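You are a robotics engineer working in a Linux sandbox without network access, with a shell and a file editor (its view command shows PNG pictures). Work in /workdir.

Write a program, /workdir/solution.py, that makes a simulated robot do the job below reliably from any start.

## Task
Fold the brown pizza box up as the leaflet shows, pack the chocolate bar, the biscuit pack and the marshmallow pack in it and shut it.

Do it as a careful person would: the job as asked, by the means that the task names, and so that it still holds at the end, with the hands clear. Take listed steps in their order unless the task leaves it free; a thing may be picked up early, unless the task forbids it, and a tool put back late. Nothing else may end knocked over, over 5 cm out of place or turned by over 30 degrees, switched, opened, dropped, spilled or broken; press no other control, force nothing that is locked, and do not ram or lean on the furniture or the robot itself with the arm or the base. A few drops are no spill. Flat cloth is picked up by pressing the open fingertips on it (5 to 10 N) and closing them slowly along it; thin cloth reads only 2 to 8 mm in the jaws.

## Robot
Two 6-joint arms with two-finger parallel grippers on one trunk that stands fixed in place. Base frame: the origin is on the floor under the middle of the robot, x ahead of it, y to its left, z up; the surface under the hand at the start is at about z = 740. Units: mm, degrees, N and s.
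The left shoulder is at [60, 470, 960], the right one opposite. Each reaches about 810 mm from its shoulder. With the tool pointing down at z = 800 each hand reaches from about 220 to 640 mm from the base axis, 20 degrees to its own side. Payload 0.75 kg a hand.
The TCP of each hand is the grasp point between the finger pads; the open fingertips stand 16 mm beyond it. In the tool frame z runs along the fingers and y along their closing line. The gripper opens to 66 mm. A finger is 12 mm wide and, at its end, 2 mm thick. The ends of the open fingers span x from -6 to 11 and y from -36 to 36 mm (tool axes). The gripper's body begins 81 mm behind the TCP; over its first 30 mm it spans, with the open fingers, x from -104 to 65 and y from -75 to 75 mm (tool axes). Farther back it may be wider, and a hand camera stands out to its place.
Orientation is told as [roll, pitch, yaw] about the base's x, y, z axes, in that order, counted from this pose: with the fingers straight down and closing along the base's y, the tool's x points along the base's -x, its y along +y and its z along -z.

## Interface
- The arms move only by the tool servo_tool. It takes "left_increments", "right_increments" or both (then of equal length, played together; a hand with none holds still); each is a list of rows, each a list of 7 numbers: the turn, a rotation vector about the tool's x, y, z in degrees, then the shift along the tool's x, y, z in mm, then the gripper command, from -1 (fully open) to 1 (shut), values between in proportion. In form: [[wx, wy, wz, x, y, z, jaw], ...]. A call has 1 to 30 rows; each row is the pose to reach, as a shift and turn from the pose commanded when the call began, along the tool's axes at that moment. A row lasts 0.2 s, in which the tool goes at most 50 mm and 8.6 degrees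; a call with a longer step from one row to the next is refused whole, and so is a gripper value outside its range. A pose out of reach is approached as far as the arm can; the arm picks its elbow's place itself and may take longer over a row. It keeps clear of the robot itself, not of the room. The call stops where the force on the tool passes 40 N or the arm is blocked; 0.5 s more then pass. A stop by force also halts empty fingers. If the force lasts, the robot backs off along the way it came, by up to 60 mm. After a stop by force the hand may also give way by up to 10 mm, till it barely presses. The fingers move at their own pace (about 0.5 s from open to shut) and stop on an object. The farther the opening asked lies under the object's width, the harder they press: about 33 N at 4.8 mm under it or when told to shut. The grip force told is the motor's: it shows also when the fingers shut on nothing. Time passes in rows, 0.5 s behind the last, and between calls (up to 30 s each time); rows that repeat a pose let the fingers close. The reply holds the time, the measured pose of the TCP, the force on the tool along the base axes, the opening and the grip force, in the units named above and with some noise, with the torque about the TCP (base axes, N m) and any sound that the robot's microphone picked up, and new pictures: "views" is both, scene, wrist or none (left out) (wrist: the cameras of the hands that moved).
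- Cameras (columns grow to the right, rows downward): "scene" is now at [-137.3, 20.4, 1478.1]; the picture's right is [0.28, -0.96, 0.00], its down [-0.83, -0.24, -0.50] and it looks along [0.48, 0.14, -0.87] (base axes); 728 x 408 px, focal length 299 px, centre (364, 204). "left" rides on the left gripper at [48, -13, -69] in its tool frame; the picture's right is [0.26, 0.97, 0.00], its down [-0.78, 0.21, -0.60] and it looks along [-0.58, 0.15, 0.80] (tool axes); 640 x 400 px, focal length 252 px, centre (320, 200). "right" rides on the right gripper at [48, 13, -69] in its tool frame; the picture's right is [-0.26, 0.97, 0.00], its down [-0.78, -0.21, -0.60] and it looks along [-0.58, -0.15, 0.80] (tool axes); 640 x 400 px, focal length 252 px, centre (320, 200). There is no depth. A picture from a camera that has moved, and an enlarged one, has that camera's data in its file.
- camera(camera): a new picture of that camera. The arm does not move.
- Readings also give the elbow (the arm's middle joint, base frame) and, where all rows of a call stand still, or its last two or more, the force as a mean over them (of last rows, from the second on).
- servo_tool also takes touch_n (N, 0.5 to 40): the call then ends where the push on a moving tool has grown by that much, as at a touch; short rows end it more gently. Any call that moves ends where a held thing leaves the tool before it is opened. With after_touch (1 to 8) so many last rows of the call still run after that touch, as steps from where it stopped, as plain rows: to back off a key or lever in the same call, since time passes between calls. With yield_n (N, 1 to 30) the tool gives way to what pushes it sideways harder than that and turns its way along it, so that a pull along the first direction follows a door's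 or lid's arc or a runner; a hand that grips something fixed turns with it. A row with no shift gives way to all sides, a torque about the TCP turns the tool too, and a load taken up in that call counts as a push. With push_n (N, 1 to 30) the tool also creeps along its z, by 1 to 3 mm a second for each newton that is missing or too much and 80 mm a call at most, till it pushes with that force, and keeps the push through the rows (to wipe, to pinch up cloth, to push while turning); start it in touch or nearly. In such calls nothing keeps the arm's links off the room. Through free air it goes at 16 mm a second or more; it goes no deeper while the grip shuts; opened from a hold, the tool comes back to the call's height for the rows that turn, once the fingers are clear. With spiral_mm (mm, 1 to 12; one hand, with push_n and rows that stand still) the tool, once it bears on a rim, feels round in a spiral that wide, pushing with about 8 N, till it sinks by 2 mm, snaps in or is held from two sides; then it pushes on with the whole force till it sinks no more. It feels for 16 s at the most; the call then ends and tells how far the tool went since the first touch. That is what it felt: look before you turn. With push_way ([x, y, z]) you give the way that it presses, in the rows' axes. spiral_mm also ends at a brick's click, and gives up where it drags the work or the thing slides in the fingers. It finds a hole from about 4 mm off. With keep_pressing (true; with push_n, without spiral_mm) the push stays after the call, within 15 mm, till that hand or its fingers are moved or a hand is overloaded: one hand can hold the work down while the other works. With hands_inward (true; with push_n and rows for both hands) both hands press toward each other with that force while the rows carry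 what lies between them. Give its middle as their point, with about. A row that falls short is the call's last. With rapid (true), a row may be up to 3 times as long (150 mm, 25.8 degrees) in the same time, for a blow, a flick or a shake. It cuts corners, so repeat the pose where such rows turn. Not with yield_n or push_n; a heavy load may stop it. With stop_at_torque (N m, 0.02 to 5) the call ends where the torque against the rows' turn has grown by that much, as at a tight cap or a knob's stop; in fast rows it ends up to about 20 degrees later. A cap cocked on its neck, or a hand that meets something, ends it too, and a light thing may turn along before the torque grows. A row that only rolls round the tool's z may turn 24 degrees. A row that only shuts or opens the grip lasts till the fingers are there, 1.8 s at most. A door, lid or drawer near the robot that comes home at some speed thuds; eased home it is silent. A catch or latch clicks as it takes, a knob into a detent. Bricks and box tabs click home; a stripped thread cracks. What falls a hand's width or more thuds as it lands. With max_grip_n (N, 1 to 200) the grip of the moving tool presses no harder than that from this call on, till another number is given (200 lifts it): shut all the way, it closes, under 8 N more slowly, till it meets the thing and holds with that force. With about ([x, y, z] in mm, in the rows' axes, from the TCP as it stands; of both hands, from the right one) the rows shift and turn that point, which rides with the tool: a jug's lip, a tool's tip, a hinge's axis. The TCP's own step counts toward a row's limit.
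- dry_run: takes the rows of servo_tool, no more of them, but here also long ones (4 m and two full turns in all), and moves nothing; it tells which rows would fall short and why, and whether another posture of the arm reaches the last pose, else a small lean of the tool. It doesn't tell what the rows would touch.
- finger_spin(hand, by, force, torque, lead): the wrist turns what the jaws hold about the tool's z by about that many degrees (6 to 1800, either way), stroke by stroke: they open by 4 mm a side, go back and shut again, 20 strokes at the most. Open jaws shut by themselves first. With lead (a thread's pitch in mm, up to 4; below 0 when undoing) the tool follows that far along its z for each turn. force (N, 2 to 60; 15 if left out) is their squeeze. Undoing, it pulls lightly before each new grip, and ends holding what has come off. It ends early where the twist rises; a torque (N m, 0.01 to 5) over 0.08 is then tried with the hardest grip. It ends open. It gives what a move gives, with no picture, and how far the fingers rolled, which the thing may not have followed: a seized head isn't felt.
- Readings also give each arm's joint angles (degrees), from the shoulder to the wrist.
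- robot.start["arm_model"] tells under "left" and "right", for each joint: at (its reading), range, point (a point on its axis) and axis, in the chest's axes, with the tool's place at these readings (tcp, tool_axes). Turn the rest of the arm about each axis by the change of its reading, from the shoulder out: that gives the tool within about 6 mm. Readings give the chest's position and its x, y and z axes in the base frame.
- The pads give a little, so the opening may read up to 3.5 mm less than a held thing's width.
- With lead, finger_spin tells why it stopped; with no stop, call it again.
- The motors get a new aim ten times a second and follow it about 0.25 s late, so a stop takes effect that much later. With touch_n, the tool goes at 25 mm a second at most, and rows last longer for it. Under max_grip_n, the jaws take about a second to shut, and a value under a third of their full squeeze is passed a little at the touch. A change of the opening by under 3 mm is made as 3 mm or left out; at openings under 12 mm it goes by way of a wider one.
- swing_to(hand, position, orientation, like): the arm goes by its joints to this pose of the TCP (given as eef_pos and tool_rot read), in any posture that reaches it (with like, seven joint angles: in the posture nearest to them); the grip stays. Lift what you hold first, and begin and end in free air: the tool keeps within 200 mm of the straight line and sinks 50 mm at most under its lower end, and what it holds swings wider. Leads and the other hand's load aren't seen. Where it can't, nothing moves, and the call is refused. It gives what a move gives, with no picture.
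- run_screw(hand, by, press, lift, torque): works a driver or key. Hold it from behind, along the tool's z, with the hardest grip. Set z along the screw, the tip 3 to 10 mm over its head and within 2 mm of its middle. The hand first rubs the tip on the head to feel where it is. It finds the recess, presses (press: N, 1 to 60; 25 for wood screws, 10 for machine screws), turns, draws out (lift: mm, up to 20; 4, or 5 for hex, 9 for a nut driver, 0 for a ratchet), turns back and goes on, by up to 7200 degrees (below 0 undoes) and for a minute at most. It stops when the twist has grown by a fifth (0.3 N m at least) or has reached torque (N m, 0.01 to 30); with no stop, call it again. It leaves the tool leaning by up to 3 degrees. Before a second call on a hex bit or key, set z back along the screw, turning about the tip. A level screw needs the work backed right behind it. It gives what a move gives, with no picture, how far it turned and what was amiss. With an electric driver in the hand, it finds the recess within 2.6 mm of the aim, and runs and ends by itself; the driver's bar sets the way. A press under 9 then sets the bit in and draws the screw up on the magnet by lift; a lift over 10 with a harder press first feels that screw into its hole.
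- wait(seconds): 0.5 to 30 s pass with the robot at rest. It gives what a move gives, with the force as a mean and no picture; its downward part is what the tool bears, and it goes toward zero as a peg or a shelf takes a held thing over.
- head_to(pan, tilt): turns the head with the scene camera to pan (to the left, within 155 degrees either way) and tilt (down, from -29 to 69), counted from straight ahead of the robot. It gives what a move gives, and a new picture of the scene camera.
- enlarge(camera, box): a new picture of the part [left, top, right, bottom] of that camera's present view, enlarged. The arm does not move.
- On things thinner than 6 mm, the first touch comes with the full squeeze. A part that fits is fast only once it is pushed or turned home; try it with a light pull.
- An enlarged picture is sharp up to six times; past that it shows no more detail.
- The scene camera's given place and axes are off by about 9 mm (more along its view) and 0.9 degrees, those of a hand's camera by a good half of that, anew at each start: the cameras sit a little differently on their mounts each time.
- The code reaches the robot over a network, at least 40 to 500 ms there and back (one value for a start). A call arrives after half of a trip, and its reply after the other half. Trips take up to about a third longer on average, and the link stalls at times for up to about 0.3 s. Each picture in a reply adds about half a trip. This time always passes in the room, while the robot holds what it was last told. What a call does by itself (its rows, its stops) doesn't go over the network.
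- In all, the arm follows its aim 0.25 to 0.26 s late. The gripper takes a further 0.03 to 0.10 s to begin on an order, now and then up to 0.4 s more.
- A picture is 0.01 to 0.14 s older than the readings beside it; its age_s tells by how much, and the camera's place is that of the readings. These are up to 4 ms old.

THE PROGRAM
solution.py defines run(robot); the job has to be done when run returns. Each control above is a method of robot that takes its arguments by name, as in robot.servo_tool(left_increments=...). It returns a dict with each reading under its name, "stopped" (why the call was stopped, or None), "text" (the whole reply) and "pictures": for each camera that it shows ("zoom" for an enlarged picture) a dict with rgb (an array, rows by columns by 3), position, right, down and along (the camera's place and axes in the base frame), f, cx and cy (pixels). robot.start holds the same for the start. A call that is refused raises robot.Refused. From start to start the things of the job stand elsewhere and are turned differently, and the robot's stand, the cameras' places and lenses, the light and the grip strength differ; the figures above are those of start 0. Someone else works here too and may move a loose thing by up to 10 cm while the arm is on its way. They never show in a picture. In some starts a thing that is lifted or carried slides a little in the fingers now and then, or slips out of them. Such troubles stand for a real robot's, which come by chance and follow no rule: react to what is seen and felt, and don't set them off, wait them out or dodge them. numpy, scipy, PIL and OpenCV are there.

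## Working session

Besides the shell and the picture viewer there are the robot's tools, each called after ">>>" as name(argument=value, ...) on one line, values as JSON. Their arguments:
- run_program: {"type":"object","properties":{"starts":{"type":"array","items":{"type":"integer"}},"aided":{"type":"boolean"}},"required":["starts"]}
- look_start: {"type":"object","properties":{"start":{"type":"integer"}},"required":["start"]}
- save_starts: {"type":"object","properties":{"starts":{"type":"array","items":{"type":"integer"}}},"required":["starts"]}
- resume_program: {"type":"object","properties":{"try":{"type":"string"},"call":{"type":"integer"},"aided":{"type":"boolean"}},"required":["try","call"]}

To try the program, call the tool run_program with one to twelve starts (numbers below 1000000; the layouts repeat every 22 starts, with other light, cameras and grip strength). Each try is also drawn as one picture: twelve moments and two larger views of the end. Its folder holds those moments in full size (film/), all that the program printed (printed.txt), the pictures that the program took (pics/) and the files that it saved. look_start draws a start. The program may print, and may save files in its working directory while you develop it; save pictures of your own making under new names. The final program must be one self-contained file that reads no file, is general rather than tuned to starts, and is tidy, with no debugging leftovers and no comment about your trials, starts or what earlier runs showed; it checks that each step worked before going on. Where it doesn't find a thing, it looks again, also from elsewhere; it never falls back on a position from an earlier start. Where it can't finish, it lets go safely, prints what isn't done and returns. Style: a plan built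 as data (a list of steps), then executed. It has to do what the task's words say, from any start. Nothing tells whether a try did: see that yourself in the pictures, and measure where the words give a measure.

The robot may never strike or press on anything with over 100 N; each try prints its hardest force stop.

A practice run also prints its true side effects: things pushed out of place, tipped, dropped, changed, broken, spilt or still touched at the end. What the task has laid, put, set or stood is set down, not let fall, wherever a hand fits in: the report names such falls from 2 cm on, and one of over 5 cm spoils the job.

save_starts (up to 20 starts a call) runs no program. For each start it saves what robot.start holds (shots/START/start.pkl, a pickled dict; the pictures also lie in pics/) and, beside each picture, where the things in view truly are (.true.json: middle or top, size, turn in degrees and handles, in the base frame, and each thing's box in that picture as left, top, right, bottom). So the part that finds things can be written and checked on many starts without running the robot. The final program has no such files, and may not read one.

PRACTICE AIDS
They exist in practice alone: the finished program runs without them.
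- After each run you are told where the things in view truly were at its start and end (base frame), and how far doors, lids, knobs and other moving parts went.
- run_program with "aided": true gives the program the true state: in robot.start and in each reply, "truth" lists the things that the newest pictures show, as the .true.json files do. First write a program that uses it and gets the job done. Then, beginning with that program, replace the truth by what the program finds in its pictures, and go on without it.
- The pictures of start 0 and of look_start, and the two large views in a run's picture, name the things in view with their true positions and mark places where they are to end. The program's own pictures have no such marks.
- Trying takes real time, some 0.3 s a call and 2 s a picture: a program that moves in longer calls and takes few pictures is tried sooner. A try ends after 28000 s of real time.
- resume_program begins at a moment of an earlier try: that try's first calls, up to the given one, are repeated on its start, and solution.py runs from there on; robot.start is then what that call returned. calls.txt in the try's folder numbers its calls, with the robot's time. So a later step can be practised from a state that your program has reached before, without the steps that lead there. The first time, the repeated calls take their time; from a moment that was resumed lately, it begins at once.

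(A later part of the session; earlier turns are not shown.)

```bash
cd /workdir && cat dev/m.py | head -20; ls runs/089_start101/pics | grep right.png | awk -F_ '$1>=395 && $1<=445' | tr '\n' ' '; echo; ls runs/084_start45/pics | grep right.png | awk -F_ '$1>=365 && $1<=415' | tr '\n' ' '; awk '/== 11/,/== 12/' runs/089_start101/log.txt | sed -E 's/  */ /g' | cut -c1-150 | head -24
```

```text
"""m.py RUN COLS SCALE glob.. (globs relative to the run folder; RUN = number or number_start)"""
import sys,glob
from PIL import Image, ImageDraw
d=glob.glob(f'/workdir/runs/{sys.argv[1]}*')[0]; cols=int(sys.argv[2]); sc=float(sys.argv[3]); fs=[]
for p in sys.argv[4:]: fs+=sorted(f for f in glob.glob(f'{d}/{p}*')+glob.glob(f'{d}/*/{p}*') if f[-4:] in('.png','.jpg'))
W,H=int(640*sc),int(400*sc); im=Image.new('RGB',(W*cols,H*((len(fs)+cols-1)//cols)))
for k,f in enumerate(fs):
    i=Image.open(f).convert('RGB')
    if f.endswith('png'): i=i.point(lambda v:int(255*(v/255)**.7))
    s=min(W/i.width,H/i.height); i=i.resize((int(i.width*s),int(i.height*s)),Image.LANCZOS); ImageDraw.Draw(i).text((3,3),f.split('/')[-1][:-4],fill=(255,255,0)); im.paste(i,((k%cols)*W,(k//cols)*H))
im.save('/workdir/tmp/a.png')
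397_right.png 413_right.png 414_right.png 429_right.png 430_right.png 444_right.png 
371_right.png 384_right.png 386_right.png 399_right.png 400_right.png 415_right.png 344 == 11 fold the left wing t 721.9
349 hold [ 0. 5. -8.7] l [-32 21 1] [33 20 1] F [-3 4 20] w 65.9 g 0.2
349 base [ 0. 0.3 -1. ] [-0. 1. 0.3]
358 seat -1.1 -33 r [-141 271 -2] [-76 271 0] F [-5 -1 19] w 65.1 g 0.1 lw 0.1
360 stage r [-128 272 5] [-76 272 0] F [-12 -4 13] w 52.7 g 12.3 lw 9.0
361 stage r [-127 272 10] [-75 272 1] F [-13 -4 15] w 52.3 g 12.4 lw 15.6
362 stage r [-125 272 14] [-75 272 1] F [-13 -4 16] w 51.7 g 10.4 lw 22.1
363 stage r [-121 273 18] [-77 273 1] F [-13 -4 13] w 46.8 g 9.6 lw 27.1
364 stage r [-107 274 23] [-78 273 2] F [ 1 1 15] w 35.7 g 0.0 lw 7.8
365 rolled r [-144 272 27] [-78 272 27] F [5 2 1] w 65.9 g 0.0 lw 7.8
373 seat -1.3 -33 r [-140 273 -2] [-75 273 0] F [-9 -3 19] w 65.5 g 0.1 lw 7.8
375 stage r [-125 274 5] [-80 275 1] F [-12 -2 10] w 45.1 g 8.2 lw 16.2
376 stage r [-122 276 8] [-81 276 1] F [-15 -4 13] w 42.2 g 11.6 lw 20.3
377 stage r [-120 276 11] [-81 276 1] F [-15 -4 11] w 40.7 g 11.0 lw 25.2
378 stage r [-117 277 15] [-79 277 1] F [-16 -3 12] w 40.1 g 12.4 lw 30.5
379 stage r [-111 277 26] [-80 277 2] F [-9 -1 9] w 38.9 g 12.8 lw 48.2
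380 rolled r [-143 272 28] [-77 273 28] F [6 2 1] w 65.9 g 0.1 lw 21.8
388 seat -1.7 -38 r [-142 270 -2] [-77 270 0] F [-3 -1 20] w 65.1 g 0.1 lw 21.8
390 stage r [-125 271 4] [-86 272 1] F [-15 -4 12] w 39.1 g 9.2 lw 30.4
391 stage r [-122 272 7] [-84 272 1] F [-16 -5 15] w 38.6 g 8.1 lw 35.2
392 stage r [-120 273 11] [-83 273 1] F [-14 -5 16] w 38.4 g 7.3 lw 40.8
393 stage r [-118 273 14] [-83 273 1] F [-15 -5 15] w 38.0 g 6.4 lw 47.0
394 stage r [-111 273 24] [-82 274 2] F [-10 -4 9] w 35.9 g 4.7 lw 64.6
395 rolled r [-145 272 28] [-79 272 28] F [6 3 1] w 65.9 g 0.1 lw 32.1
```

```bash
cd /workdir && ls && wc -l src/*.py && cp -r src tmp/src_v8 && cat src/g_plan.py
```

```text
L
S
__pycache__
build.py
dev
mk.sh
pics
runs
shots
solution.py
src
start0
tmp
    49 src/a_head.py
    65 src/b_arm.py
   104 src/c_card.py
   399 src/d_eye.py
   138 src/e_move.py
  1039 src/f_job.py
    54 src/g_plan.py
  1848 total


# ------------------------------------------------------------------------------------------- the plan

CLOSE, NEAR = (10, 14, 3.5), (14, 20, 20)               # how near its station the box has to be: x, y, yaw
TRIES = 4
TRIES = 3  # DEV
# Each step: what it does, how near its station the box is brought first (None: left where it is), action, arguments.
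PLAN = [
    ('find the blank', None, Job.survey, ()),
    ('find where the hands truly are', None, Job.calibrate, ()),
    ('make room for the box', None, Job.make_room, ()),
    ('stand the right side up', CLOSE, Job.stand_side, ('right',)),
    ('stand the left side up', CLOSE, Job.stand_side, ('left',)),
    ('fold the right front ear in', CLOSE, Job.fold_ear, ('right', -1)),
    ('fold the left front ear in', CLOSE, Job.fold_ear, ('left', -1)),
    ('fold the right back ear in', CLOSE, Job.fold_ear, ('right', 1)),
    ('fold the left back ear in', CLOSE, Job.fold_ear, ('left', 1)),
    ('raise the front wall', CLOSE, Job.raise_front, ()),
    ('roll the inner wall over and lock its tabs', None, Job.roll_inner, ()),
    ('crease the back wall and fold the flap', CLOSE, Job.raise_back, ()),
    ('fold the left wing', CLOSE, Job.stand_wing, ('left',)),
    ('fold the right wing', CLOSE, Job.stand_wing, ('right',)),
    ('raise the back wall', CLOSE, Job.lift_lid, ()),
    ('pack the chocolate bar', NEAR, Job.pack, ('chocolate bar', -42, 0)),
    ('pack the biscuit pack', None, Job.pack, ('biscuit pack', 20, -27)),
    ('pack the marshmallow pack', None, Job.pack, ('marshmallow pack', 51, -4)),
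    ('shut the lid and tuck its flap in', None, Job.shut, ())]


def perform(robot, job, words, slack, action, arguments):
    """Does a step; after a failure the hands withdraw, the box is looked at anew and the step begins again."""
    for attempt in range(TRIES):
        try:
            if attempt and job.overview:
                job.recheck(*job.eye.limp)
            if slack:
                job.drag(np.array(slack) / (1.4 if attempt else 1))
            action(job, *arguments)
            return True
        except (Failed, robot.Refused) as trouble:
            print(f'{words}: {trouble}')
            DEV.trouble(job)  # DEV
            job.withdraw()
    return False


def run(robot):
    job = Job(robot)
    for k, step in enumerate(PLAN):
        if not perform(robot, job, *step):
            print('Not done:', '; '.join(words for words, *_ in PLAN[k:]))
            return
    print('The box is folded, packed and shut.')
```

```bash
cd /workdir && sed -n 1,520p src/f_job.py
```

```text
# ---------------------------------------------------------------------------------------- the handwork

HOME = {'left': np.array([300., 380, 1000]), 'right': np.array([300., -400, 1050])}
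OTHER = {'left': 'right', 'right': 'left'}
REST = np.zeros(3)
STATION = np.array([418., -44, 182])                    # where both arms reach all of the box: x, y, yaw
HEAD = (0, 55), (18, 52), (-15, 60)                     # pan and tilt from which the head looks, in turn
GAP = 18.                                               # how far the card is to keep from the leaflet
GRASP = 11.                                             # how deep a panel is pinched
BITE = 13.                                              # how far below its top a pack is gripped
PRIED = 18.                                             # the angle at which a panel stays after it has been pried up
STRADDLE = 35.                                          # the opening with which the fingers span the flap's crease
# The way of the flap into the box: the lid's slope, the flap's angle and the fingertip's place on it; rows to get there.
TUCK = [((66.5, 80, 27), 12), ((68, 92, 27), 14), ((69.5, 103, 27), 16), ((74, 103, 26), 10),
        ((77, 103, 25), 5), ((80, 103, 25), 5), ((83, 103, 24), 5)]


def strain(hand, p, R):
    """How awkward a pose is for an arm: under 1 where it is well within reach."""
    q = joints_of(hand, p, R)
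    reach = np.linalg.norm(p - HAND * R[:, 2] - SHOULDER[hand])
    body = GRIPPER[hand] @ R.T + p
    plate = np.minimum(PLATE[0] - body[:, 0], PLATE[1] - body[:, 2]).max()
    return max((reach - 520) / 65, (q[1] + 40) / 27, (abs(q[3]) - 90) / 60, (abs(q[5]) - 110) / 45, (abs(q[4] - 70) - 25) / 28,
               1.5 + plate / 20, 1.5 + (TABLE - body[:, 2].min()) / 20)


def apart(points, hand, goal):
    """How far some points keep from the body of a gripper."""
    points = (points - goal.p) @ goal.R
    return min(np.maximum(part[0] - points, points - part[-1]).max(1).min() for part in BLOCKS[hand])


def body(hand, goal):
    return SKIN[hand] @ goal.R.T + goal.p


def low_corner(R):
    """The place on a fingertip's edge that comes down first, along the tool's x."""
    return 2.5 - 8.5 * np.clip(8 * R[2, 0], -1, 1)


def standoff(R, finger, normal, depth):
    """How far the low corner of a pad is from an upright panel that this finger touches, reaching so deep."""
    corners = np.array([[x + flare * h - low_corner(R), finger * thick * (2 + .4 * h), -h]
                        for x, flare in ((-6, -.3), (11, .3)) for thick in (0, 1) for h in (0, -depth / R[2, 2])])
    return -(corners @ R.T @ normal).min()


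class Crease:
    """A level crease in the box frame: a point of it, the way its flat panel lies, the panel's length,
    and how far from upright a tool that pinches the panel has room to roll."""

    def __init__(self, name, point, out, length, most_roll=40):
        self.name, self.point, self.out, self.length = name, np.array([*point, CARD / 2]), out, length
        self.axis, self.most_roll = np.cross(out, Z), most_roll

    def turned(self, angle):
        return turn(self.axis * angle)

    def spot(self, angle, radius, outside=0.):
        """A point that turns with the panel, that far from the crease and that far off its middle plane."""
        return self.point + self.turned(angle) @ (radius * self.out - outside * Z)


class Job:
    def __init__(self, robot):
        self.eye = Eye()
        self.arms = Arms(robot, self.eye)
        self.overview = self.view = self.crowded = None

    # ----- poses in the box frame

    def at(self, point, R, finger=0., width=None, push=None, free=False):
        """The goal that puts a fingertip at a point; finger is its place along the closing line."""
        origin, B = self.eye.box()
        return Goal(origin + B @ (point - R @ [low_corner(R), finger, TIP_Z]), B @ R, width,
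                    None if push is None else B @ push, free)

    def home(self, hand):
        toward = unit((HOME[hand] - SHOULDER[hand]) * [1, 1, 0])
        return Goal(HOME[hand], frame(-Z, np.cross(Z, toward)), None, REST, free=True)

    def lifted(self, hand, height):
        goal = self.arms.goal[hand]
        return Goal(goal.p + Z * max(0, TABLE + height - goal.p[2]), push=REST)

    def relaxed(self, hand, opening):
        """The goal at which a hand stops pressing and opens by so much, without moving."""
        return Goal(*self.arms.pose(hand), min(OPEN, self.arms.width(hand) + opening), REST)

    # ----- looking

    def take_in(self, camera, picture, search=None, **options):
        """Fits the estimate to a picture; gives the share of the box's outline that matches."""
        if DEV.fake: return 1  # DEV
        DEV.keep(self, camera, picture, dict(options, search=search))  # DEV
        self.view = self.eye.see(camera, picture, self.arms.reply)
        if search:
            self.eye.search(self.view, *search)
        share = self.eye.update(self.view, **options)
        DEV.draw(self)  # DEV
        return share

    def turn_head(self, pan, tilt):
        reply = self.arms.call('head_to', pan=pan, tilt=tilt)
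        self.overview = self.eye.see('scene', reply['pictures']['scene'], reply)

    def zoom(self, points):
        """An enlarged picture from the head of the part of the room around these points."""
        view = self.overview
        uv = view.project(self.eye.camera(view), points)
        half = min(.49, ((np.ptp(uv, axis=0) / 2 + 10) / view.size).max()) * view.size
        middle = np.clip((uv.min(0) + uv.max(0)) / 2, half, view.size - half)
        return self.arms.call('enlarge', camera='scene', box=[int(v) for v in np.r_[middle - half, middle + half]])['pictures']['zoom']

    def look_from_head(self, names, shift):
        picture = self.zoom(np.vstack(self.eye.box_hulls()))
        return self.take_in('scene', picture, names and (names, shift), reaches=(24, 14, 8, 4, 3))

    def seek_box(self, turns, names, before, share=0.):
        """Seeks the box all over the table, if need be with the head turned otherwise, for a better fit than it has."""
        best = share, self.eye.state()
        for pan, tilt in HEAD:
            self.eye.restore(before)
            self.turn_head(pan, tilt)
            self.eye.find_box(self.overview, turns)
            share = self.look_from_head([*self.eye.limp, *names], 12)
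            DEV.state(self, 'sought')  # DEV
            if share > best[0]:
                best = share, self.eye.state()
            if best[0] > .45:
                return self.eye.restore(best[1])
        self.eye.restore(before)
        raise Failed('the box is not to be seen')

    def recheck(self, *names):
        """Follows the box, and the creases named, in a picture from the head; gives how far it has moved."""
        before, pose = self.eye.state(), self.eye.x[Eye.BOX]
        self.eye.loosen(6, 1.5)
        share = self.look_from_head(names, 24)
        if share < .6:
            self.seek_box(np.arange(-45, 46, 3), names, before, share)
        return np.linalg.norm((self.eye.x[Eye.BOX] - pose) * [1, 1, 3])

    def glance(self, hand):
        """Follows the box in a picture from the head, and in the one that the last move brought from this hand."""
        picture = self.arms.reply['pictures'][hand]
        if self.recheck() > 25:
            raise Failed('the box has moved')
        before = self.eye.state()
        self.eye.slacken(hand)
        pose = self.arms.pose(hand)[0]  # DEV
        if self.take_in(hand, picture) < .6:
            DEV.log('poor hand fit', round(self.eye.share, 2))  # DEV
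            self.eye.restore(before)
        if np.linalg.norm(self.arms.pose(hand)[0] - pose) > 2: DEV.log('hand off', hand, self.eye.box()[1].T @ (self.arms.pose(hand)[0] - pose), round(self.eye.share, 2))  # DEV

    def gauge(self, name, low=40, high=130):
        """The angle of a standing panel, by its cut edge in the last picture; where that does not show, the estimate."""
        if DEV.fake: return self.eye.angle(name)  # DEV
        angle = self.eye.flutes(self.view, name, np.arange(low, high, 1.))
        DEV.log('gauge', name, angle and round(angle, 1), round(self.eye.ripple.max(), 2), round(self.eye.angle(name), 1), DEV.true(name))  # DEV
        if angle is not None:
            self.eye.expect(name, angle, 3)
        return self.eye.angle(name)

    # ----- getting ready

    def survey(self):
        """Finds the flat blank."""
        self.arms.move({hand: [self.lifted(hand, 260), self.home(hand), Goal(width=OPEN)] for hand in HANDS})
        if DEV.fake: return self.turn_head(0, 55), self.eye.forget(Eye.BOX, DEV.fake, [1, 1, 1])  # DEV
        self.eye.x[Eye.BOX] = STATION
        self.turn_head(*HEAD[0])
        self.eye.balance(self.overview, [PLATE_HULL], GREY)
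        self.seek_box(np.arange(-180, 180, 3), [], self.eye.state())
        self.eye.balance(self.view, self.eye.box_hulls(), BROWN)

    def calibrate(self):
        """Each hand looks at the flat blank in several postures, which tells where it truly is."""
        (origin, B), before, views = self.eye.box(), self.eye.state(), []
        for veer, lean, roll, height in ((0, 30, 0, 130), (40, 35, -30, 110), (-40, 35, 30, 110), (0, 25, 70, 90), (0, 25, -70, 90)):
            paths = {}
            for hand, spot in (('left', -130 * Y), ('right', 190 * Y)):
                spot = np.maximum(origin + B @ spot, [STATION[0], -np.inf, 0])
                toward = turn(Z * veer) @ unit((spot - SHOULDER[hand]) * [1, 1, 0])
                R = turn(np.cross(toward, Z) * lean) @ frame(-Z, np.cross(Z, toward)) @ turn(Z * roll)
                sight = R @ [-.3, 0, 1]
                paths[hand] = [Goal(spot + sight * height / sight[2] * [.5, .5, 1], R, OPEN, free=True), Goal()]
            reply = self.arms.move(paths, views='wrist')
            if DEV.fake: continue  # DEV
            for hand in HANDS: DEV.keep(self, hand, reply['pictures'][hand], {})  # DEV
            views += [self.eye.see(hand, reply['pictures'][hand], reply) for hand in HANDS]
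        self.clear(*HANDS, height=200)
        if DEV.fake: return  # DEV
        shares = self.eye.calibrate(views)
        DEV.log('calibrated', np.int32(100 * shares.T).tolist(), *[self.eye.offsets(hand) for hand in HANDS])  # DEV
        if np.sort(shares, 0)[1].min() < .5 or self.recheck() > 5:
            self.eye.restore(before)
            raise Failed("the hands' pictures do not agree with the head's")

    def crowding(self, poses):
        """For each pose of the box, by how much its card is too near the leaflet."""
        card = place(panel_frames(self.eye.x[Eye.ANGLES]), EDGE_PANEL, EDGE_POINT)
        return np.array([View.sample(self.crowded, cells(card @ turn(Z * yaw).T + [x, y, 0])[None]).max() for x, y, yaw in poses])

    def station(self):
        """Where the box is to be worked on: as near the best place as the leaflet allows."""
        shifts = np.mgrid[-12:13:4, -40:41:4, -8:9:2].reshape(3, -1).T
        return STATION + shifts[(((shifts / [10, 30, 6]) ** 2).sum(1) + self.crowding(STATION + shifts) / 2).argmin()]

    def way_to(self, pose):
        way = pose - self.eye.x[Eye.BOX]
        return np.r_[way[:2], wrap(way[2])]

    def make_room(self):
        """Notes where the leaflet stands, and lays aside the packs that are in the box's way to its station."""
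        eye = self.eye
        for _ in PACKS:
            self.turn_head(*HEAD[0])
            self.crowded = np.maximum(0, GAP + CELL / 2 - CELL * cv2.distanceTransform(np.uint8(1 - eye.bulk(self.overview)), cv2.DIST_L2, 0))
            station = self.station()
            way = np.linspace(station, station - self.way_to(station), 10)
            taken = cv2.erode(footprint([hull for pose in way for hull in eye.box_hulls(pose)]), disc(3))
            taken |= cv2.dilate(footprint(eye.box_hulls(station)), disc(2))
            found = {name: eye.fit_pack(self.overview, name) for name in PACKS}
            DEV.log('room', station, self.crowding([STATION, station]), *[np.r_[pose, 100 * fit] for pose, fit in found.values()])  # DEV
            names = [name for name, (pose, fit) in found.items() if fit > .5 and (footprint([pack_hull(name, pose)]) & taken).any()]
            spot = names and self.free_spot(eye.bare(self.overview) * (1 - cv2.dilate(taken, disc(6))))
            if not spot:
                return
            self.transfer(names[0], spot, [(0, 30), (0, 4), (0, -1.5)])

    def free_spot(self, free):
        """The handiest spot (box frame), if any, on a map's free part for a pack that points at the left shoulder."""
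        (origin, B), out = self.eye.box(), MAP - SHOULDER['left'][:2]
        reach, bearing = np.linalg.norm(out, axis=2), np.degrees(np.arctan2(out[..., 1], out[..., 0]))
        cost = np.full(reach.shape, np.inf)
        for yaw in range(-80, 21, 10):
            fits = (share_of(free, beyond_box(yaw, (145, 90)) < 0) > .99) & (abs(bearing - yaw) <= 5)
            cost[fits] = abs(reach[fits] - 480)
        cell = np.unravel_index(cost.argmin(), cost.shape)
        DEV.log('spot', MAP[cell], bearing[cell], cost[cell])  # DEV
        if cost[cell] < 190:
            return *(B.T @ (np.r_[MAP[cell], TABLE] - origin))[:2], bearing[cell] - self.eye.x[Eye.BOX][2]

    # ----- holding and pinching

    def tool(self, lean, toward, closing):
        """Tool axes (box frame): fingers leaning from straight down toward a level direction."""
        return frame(turn(np.cross(toward, Z) * lean) @ -Z, closing)

    def cost(self, hand, goals):
        """Under 1 if all these goals are within reach and clear of everything."""
        return max(max(strain(hand, goal.p, goal.R), 1.5 - self.room(hand, goal) / 16, .5) for goal in goals)

    def room(self, hand, goal):
        """How far the body of the gripper keeps from the card and from the other gripper."""
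        (origin, B), other = self.eye.box(), self.arms.goal[OTHER[hand]]
        card = place(panel_frames(self.eye.x[Eye.ANGLES]), EDGE_PANEL, EDGE_POINT) @ B.T + origin
        return min(apart(card, hand, goal), apart(body(OTHER[hand], other), hand, goal) - 15,
                   apart(body(hand, goal), OTHER[hand], other) - 15)

    def go_over(self, hand, goal, height=150, check=False, **options):
        """Brings a hand through free air to a goal and trims it there; with check, sees that the box is still in place."""
        last = self.arms.goal[hand]
        if np.linalg.norm((goal.p - last.p)[:2]) < 15 and np.linalg.norm(turn_of(goal.R @ last.R.T)) < 10:
            height = 0
        above = Goal(goal.p + Z * max(0, TABLE + height - goal.p[2]), goal.R, goal.width, REST, free=True)
        routes = [[self.lifted(hand, height), Goal(above.p + back * unit(HOME[hand] - above.p), goal.R, goal.width, REST, free=True), above]
                  for back in (0, 80, 160)]
        route = max(routes, key=lambda route: min(8, *[self.room(hand, row) for row in self.arms.rows(hand, route, 30, 12)[1:]]))
< truncated lines 274-280 >
...ress with that force."""
        near = [Goal(goal.p + start * Z, goal.R, goal.width, REST)] if start else []
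        self.arms.move({hand: near + [Goal(goal.p, goal.R, goal.width, -force * Z), Goal(), Goal()]}, speed=6)
        self.press(hand, force)

    def press(self, hand, force):
        for _ in range(4):
            lack = force - self.arms.force(hand)[2]
            if abs(lack) < 2.5 or DEV.fake: break  # DEV
            if abs(lack) < 2.5:
                break
            self.arms.move({hand: [Goal(push=self.arms.goal[hand].push - np.clip(1.3 * lack, -8, 9) * Z), Goal(), Goal()]})

    def hold(self, hand, point, toward, force=20., later=lambda goal: goal, width=OPEN):
        """Presses the box on the table with both open fingertips; later tells where a goal is yet to be taken."""
        tools = [turn(Z * veer * toward[1]) @ self.tool(lean, toward, s * np.cross(Z, toward))
                 for lean in (15, 22, 30, 38, 45) for s in (1, -1) for veer in (0, 25)]
        R = min(tools, key=lambda R: self.cost(hand, [self.at(point, R), later(self.at(point, R))])
                + (GRIPPER[hand] @ R.T @ toward).max() / 100 + (1 + R[2, 2]) + abs(R[0, 2]) / 4)
        self.go_over(hand, self.at(point + 15 * Z, R, width=width), check=True)
        self.bear_down(hand, self.at(point, R), force)
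        DEV.hand(self, hand, f'hold {R[:, 2] * 10}')  # DEV

    def clear(self, *hands, height=170):
        self.arms.move({hand: [self.relaxed(hand, 0), self.lifted(hand, height), self.home(hand), Goal()] for hand in hands})
        for hand in hands:
            self.arms.trim(hand)

    def withdraw(self):
        """Lets go of whatever is held or pressed, and takes both hands clear."""
        arms = self.arms
        for hand in HANDS:
            arms.take_over(hand, min(OPEN, arms.width(hand)))
            p, R = arms.pose(hand)
            if p[2] < TABLE + 220:
                wide = Goal(p + 6 * Z, width=OPEN if arms.width(hand) > .8 else None)
                arms.attempt({hand: [Goal(), self.relaxed(hand, 16), Goal(), wide, Goal(), Goal(), Goal(p - 30 * R[:, 2] + 40 * Z)]}, speed=14)
        arms.attempt({hand: [self.lifted(hand, 200), self.home(hand), Goal(width=OPEN)] for hand in HANDS})
        for hand in HANDS:
            arms.trim(hand)

    def drag(self, slack):
        """Slides the box to its station, unless it is that near, with the fingertips pressed on its floor and its flat lid."""
        station = self.station()
        if (station != STATION).any(): DEV.log('station', station, self.eye.x[Eye.BOX], self.crowding([station, self.eye.x[Eye.BOX]]))  # DEV
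        arms, spots = self.arms, {'left': (np.array([0, 5 if self.eye.angle('right front ear') > 45 else -70, CARD]), Y, OPEN)}
        if self.eye.angle('back') < 15:
            winged = self.eye.angle('left wing') > 45
            spots['right'] = np.array([0 if winged else -25, 215, CARD]), -Y, 24 if winged else OPEN

        def way():
            return self.way_to(station) * [1, 1, len(spots) - 1]

        def along(goal, share=1.):
            origin, T = self.eye.box()[0], turn(Z * share * way()[2])
            return Goal(origin + share * way() * [1, 1, 0] + T @ (goal.p - origin), T @ goal.R)

        def sliding(hand, share, first):
            """A fingertip that is pushed away from its shoulder digs in, so it is pressed less."""
            goal = along(arms.goal[hand], share)
            ahead = (goal.p - arms.goal[hand].p) / max(6, np.linalg.norm(goal.p - arms.goal[hand].p))
            push = pressing[hand] + 4 * ahead + 5 * max(0, ahead @ unit(goal.p - SHOULDER[hand])) * Z
            return Goal(goal.p, goal.R if first else None, push=push)
        for _ in range(4):
            if (abs(way()) < slack).all() and np.diff(self.crowding([station, self.eye.x[Eye.BOX]])) < GAP / 2:
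                return
            for hand, (point, toward, width) in spots.items():
                self.hold(hand, point, toward, 11, along, width)
            pressing = {hand: arms.goal[hand].push for hand in spots}
            for stroke in range(5):
                shares = np.linspace(0, 1, 3 + int(np.linalg.norm(way() * [1, 1, 4]) / 7))[1:]
                moved = arms.attempt({hand: [sliding(hand, share, stroke == 0) for share in shares] + [Goal()] for hand in spots})
                self.eye.forget(Eye.BOX, self.eye.x[Eye.BOX] + way() * (.8 if len(shares) > 5 else .4), [4, 4, 2])
                if DEV.fake: self.eye.x[Eye.BOX] += way()  # DEV
                self.recheck()
                DEV.log('dragged', way(), *[np.int32(arms.force(hand)) for hand in spots], *[arms.goal[hand].p - arms.pose(hand)[0] for hand in spots])  # DEV
                if not moved or (abs(way()) < (5, 6, 1.5)).all():
                    break
                for hand in spots:                      # a hand that sticks is pressed less
                    lag = np.linalg.norm(arms.goal[hand].p - arms.pose(hand)[0])
                    pressing[hand] = pressing[hand] + Z * (lag > 12) * np.clip(arms.force(hand)[2] - 7, 0, 4)
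            self.clear(*spots)
            self.recheck()
            DEV.state(self, 'dragged')  # DEV
        raise Failed('the box could not be brought within reach')

    def outer(self, crease, base, point, roll, width, command=None, push=None):
        """The goal that puts the finger on the outer side of a crease at a point, the tool rolled about it."""
        return self.at(point, crease.turned(roll) @ base, np.sign(base[:, 1] @ crease.out) * width / 2, command, push)

    def inner(self, crease, base, point, roll, width, command=None, push=None):
        return self.outer(crease, base, point, roll, -width, command, push)

    def seat(self, hand, crease, base, pin):
        """Sets the open fingers down astride a flat panel, the inner one pinning the card and the outer one
        just clear of the table; gives the roll at which that is so."""
        arms, roll, idle = self.arms, -3.3, self.arms.torque(hand)
        self.bear_down(hand, self.inner(crease, base, pin, roll, OPEN), 20)
        while roll < 2:
            B = self.eye.box()[1]
            closing = B.T @ arms.pose(hand)[1][:, 1]
            drop = -OPEN * closing[2] * np.sign(closing @ crease.out)
            if drop < 2.6 and (idle - arms.torque(hand)) @ B @ crease.axis > .02 * max(8, arms.force(hand)[2]):
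                break
            roll += max(.5, drop - 3)
            arms.move({hand: [self.inner(crease, base, pin, roll, OPEN), Goal()]})
        self.press(hand, 21)
        return roll

    def pry(self, hand, crease, base, inset):
        """Bends a flat panel up with one hand: one fingertip pins the card, the other lifts the panel's edge,
        with pauses in which the crease gives. Tells for how much of the stroke, up to 1, the edge was held."""
        arms, pin, width = self.arms, crease.point - inset * crease.out + CARD / 2 * Z, crease.length + inset

        def goal(roll, command=None, push=None):
            return self.inner(crease, base, pin, roll, np.interp(roll, (20, 38), (width - 2, width - 5)), command, push)
        self.go_over(hand, self.inner(crease, base, pin + 25 * Z, 0, OPEN, OPEN), views='wrist')
        self.glance(hand)
        roll = self.seat(hand, crease, base, pin)
        DEV.hand(self, hand, f'seat {roll:.1f} {arms.goal[hand].push[2]:.0f}', crease.name)  # DEV
        arms.move({hand: [goal(roll, width - 18), Goal(), Goal(), Goal()]}, max_grip_n=13.5)
        stages = [roll + np.r_[-.8, -1.5, np.arange(-1.5, 7, .8)], *np.split(np.linspace(roll + 7.5, 21, 15), 3), np.r_[22.5:39:2, 38.5, 38.5]]
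        push, held = arms.goal[hand].push, 0
        for rolls in stages:
            moved = arms.attempt({hand: [goal(roll, push=push * np.interp(roll, (21, 33), (1, .65))) for roll in rolls]})
            DEV.hand(self, hand, 'stage', crease.name)  # DEV
            if DEV.fake: arms.reply[hand + '_grasp_force'] = 9  # DEV
            if not moved or arms.grip(hand) < 2:
                break
            held += 1
            push = push + Z * (np.clip(arms.force(hand)[2] - 27, 0, 12) - (held == 1) * np.clip(19 - arms.force(hand)[2], 0, 6))
        roll, width = rolls[-1], min(OPEN, arms.width(hand) + 4)
        arms.move({hand: [Goal(push=.4 * arms.goal[hand].push), self.relaxed(hand, 4), Goal(), self.inner(crease, base, pin + 25 * Z, roll, width),
                          self.inner(crease, base, pin + 25 * Z, roll - 8, OPEN, OPEN), self.inner(crease, base, pin + 25 * Z, 0, OPEN), Goal()]},
                  spin=5, views='wrist')
        arms.trim(hand)
        DEV.hand(self, hand, 'rolled', crease.name)  # DEV
        if held > 1:
            self.eye.expect(crease.name, min(30, self.eye.angle(crease.name) + (15 if held == len(stages) else 9)), 7)
        return held / len(stages)

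    def pinch(self, hand, crease, base, rest):
        """Closes the jaws on a panel that stands open at an angle, rising with its edge; tells whether they hold it."""
        first, path, opening = crease.length * np.sin(np.radians(rest)) - min(5, rest / 5), [], None
        for angle in np.linspace(rest, 90, 12):
            overlap = np.interp(angle, (55, 88), (first, GRASP))
            width = overlap / np.tan(np.radians(angle)) + CARD / np.sin(np.radians(angle))
            tip = crease.spot(angle, crease.length, CARD / 2) - overlap * Z
            path.append(self.outer(crease, base, tip, 0, width, opening, REST))
            opening = width - 3 if width > 9 else 0     # a row late, as the jaws answer sooner than the arm
        self.arms.move({hand: path[:1] + [Goal()] + path + [Goal(width=0), Goal()]}, speed=8, max_grip_n=200)
        DEV.hand(self, hand, 'pinched', crease.name)  # DEV
        return self.holds_card(hand)

    def holds_card(self, hand, most=9):
        return .8 < self.arms.width(hand) < most

    def take(self, hand, crease, base, inset=9.5, strokes=1):
        """Gets the edge of a panel between the fingers, upright; one that lies flat is first bent up by so many strokes."""
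        rest = min(90, self.eye.angle(crease.name))
        for _ in range(4):
            if rest > 35:
                self.go_over(hand, self.at(crease.spot(rest, crease.length) + 25 * Z, base, width=OPEN), views='wrist')
            else:
                rest, done = PRIED, 0
                for _ in range(strokes + 2):
                    held = self.pry(hand, crease, base, inset)
                    done += 1 if held == 1 or done >= 1 else .34 * (held > .3)
                    if done >= strokes:
                        break
            self.glance(hand)
            DEV.state(self, 'pried')  # DEV
            if self.pinch(hand, crease, base, rest):
                return self.eye.expect(crease.name, 50, 10)
            self.arms.move({hand: [self.relaxed(hand, 20), Goal(), self.lifted(hand, 100)]})
            rest, strokes = PRIED, 1
            self.eye.expect(crease.name, rest, 10)
        raise Failed(f'the {crease.name} could not be lifted')

    def bend(self, hand, crease, base, start, end, **options):
        """Turns a pinched panel about its crease; far over, the tool stops rolling and the panel tilts in the jaws."""
        path = []
        for angle in np.linspace(start, end, int(abs(end - start) / 5) + 2):
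            roll = min(angle - 90, crease.most_roll)
            tilt = np.radians(angle - 90 - roll)
            width = GRASP * np.sin(tilt) + CARD * np.cos(tilt)
            push = np.interp(angle, (90, 130, 160), (5, 9, 24) if end > start else (3, 4, 8))
            path.append(self.outer(crease, base, crease.spot(angle, crease.length - GRASP, CARD / 2), roll, width, push=-push * Z))
        self.arms.move({hand: path + [Goal(), Goal()]}, **options)
        DEV.look(self, hand)  # DEV
        DEV.hand(self, hand, f'bent {end}', crease.name)  # DEV
        if not self.holds_card(hand, 16):
            raise Failed(f'the {crease.name} has slipped from the fingers')

    def press_fold(self, hand, crease, base, fold):
        """Presses a panel that lies far over until the height of the outer fingertip shows that angle, and holds it."""
        arms, finger = self.arms, np.sign(base[:, 1] @ crease.out)
        for _ in range(6):
            (p, R), B = arms.pose(hand), self.eye.box()[1]
            tip = p + R @ [low_corner(B.T @ R), finger * arms.width(hand) / 2, TIP_Z]
            excess = tip[2] - TABLE - crease.spot(fold, crease.length - GRASP, CARD / 2)[2]
            DEV.look(self, hand)  # DEV
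            DEV.hand(self, hand, f'excess {excess:.1f}', crease.name)  # DEV
            if excess < .7 or arms.force(hand)[2] > 30:
                break
            arms.move({hand: [Goal(push=arms.goal[hand].push - min(5, 1.5 * excess + 1) * Z), Goal(), Goal()]})
        arms.move({hand: [Goal(push=.88 * arms.goal[hand].push)] + [Goal()] * 26})

    def choose_base(self, hand, crease, poses):
        """The lean of the tool along a crease that is best for some poses: (point, roll about the crease)."""
        def cost(R):
            goals = [self.at(point, crease.turned(roll) @ R) for point, roll in poses]
            rolls = np.array([joints_of(hand, goal.p, goal.R)[3::2] for goal in goals])
            flips = np.ptp(rolls, axis=0).max() > 200   # a wrist joint would have to pass its end
            return self.cost(hand, goals) + .3 * (1 + R[2, 2]) + flips
        return min((self.tool(lean, np.cross(Z, crease.out), s * crease.out) for lean in range(-45, 46, 5) for s in (1, -1)), key=cost)

    def stand(self, crease, anchor, fold, rest, ears=()):
        """Lifts a flat panel while the left hand holds the blank at a spot, and folds it so far that it stays upright."""
        hand = 'right'
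        self.hold('left', np.array([*anchor, CARD]), Y)
        base = self.choose_base(hand, crease, [(crease.spot(roll, 25), roll) for roll in (0, 20, 29, 38)]
                                + [(crease.spot(fold, 35), crease.most_roll), (crease.spot(0, 25) + 130 * Z, 0)])
        DEV.log('base', base[:, 2], base[:, 0])  # DEV
        self.take(hand, crease, base, strokes=2)
        self.clear('left')
        self.bend(hand, crease, base, 90, 130)
        self.eye.expect(crease.name, 75, 12)
        for name in ears:                               # the flat walls bend them outward
            self.eye.expect(name, -43, 6)
        self.bend(hand, crease, base, 130, fold, max_grip_n=9)
        self.press_fold(hand, crease, base, fold)
        DEV.look(self, hand)  # DEV
        DEV.hand(self, hand, 'held', crease.name)  # DEV
        self.bend(hand, crease, base, fold, 125)
        self.bend(hand, crease, base, 125, rest, max_grip_n=200)
        self.arms.move({hand: [Goal(push=REST), Goal(width=30), Goal(width=OPEN), Goal(), self.lifted(hand, 110)]})
        self.eye.expect(crease.name, min(rest, 97), 3)
        self.clear(hand)
        self.recheck()
        if not -7 < self.gauge(crease.name) - min(rest, 97) < 12:
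```

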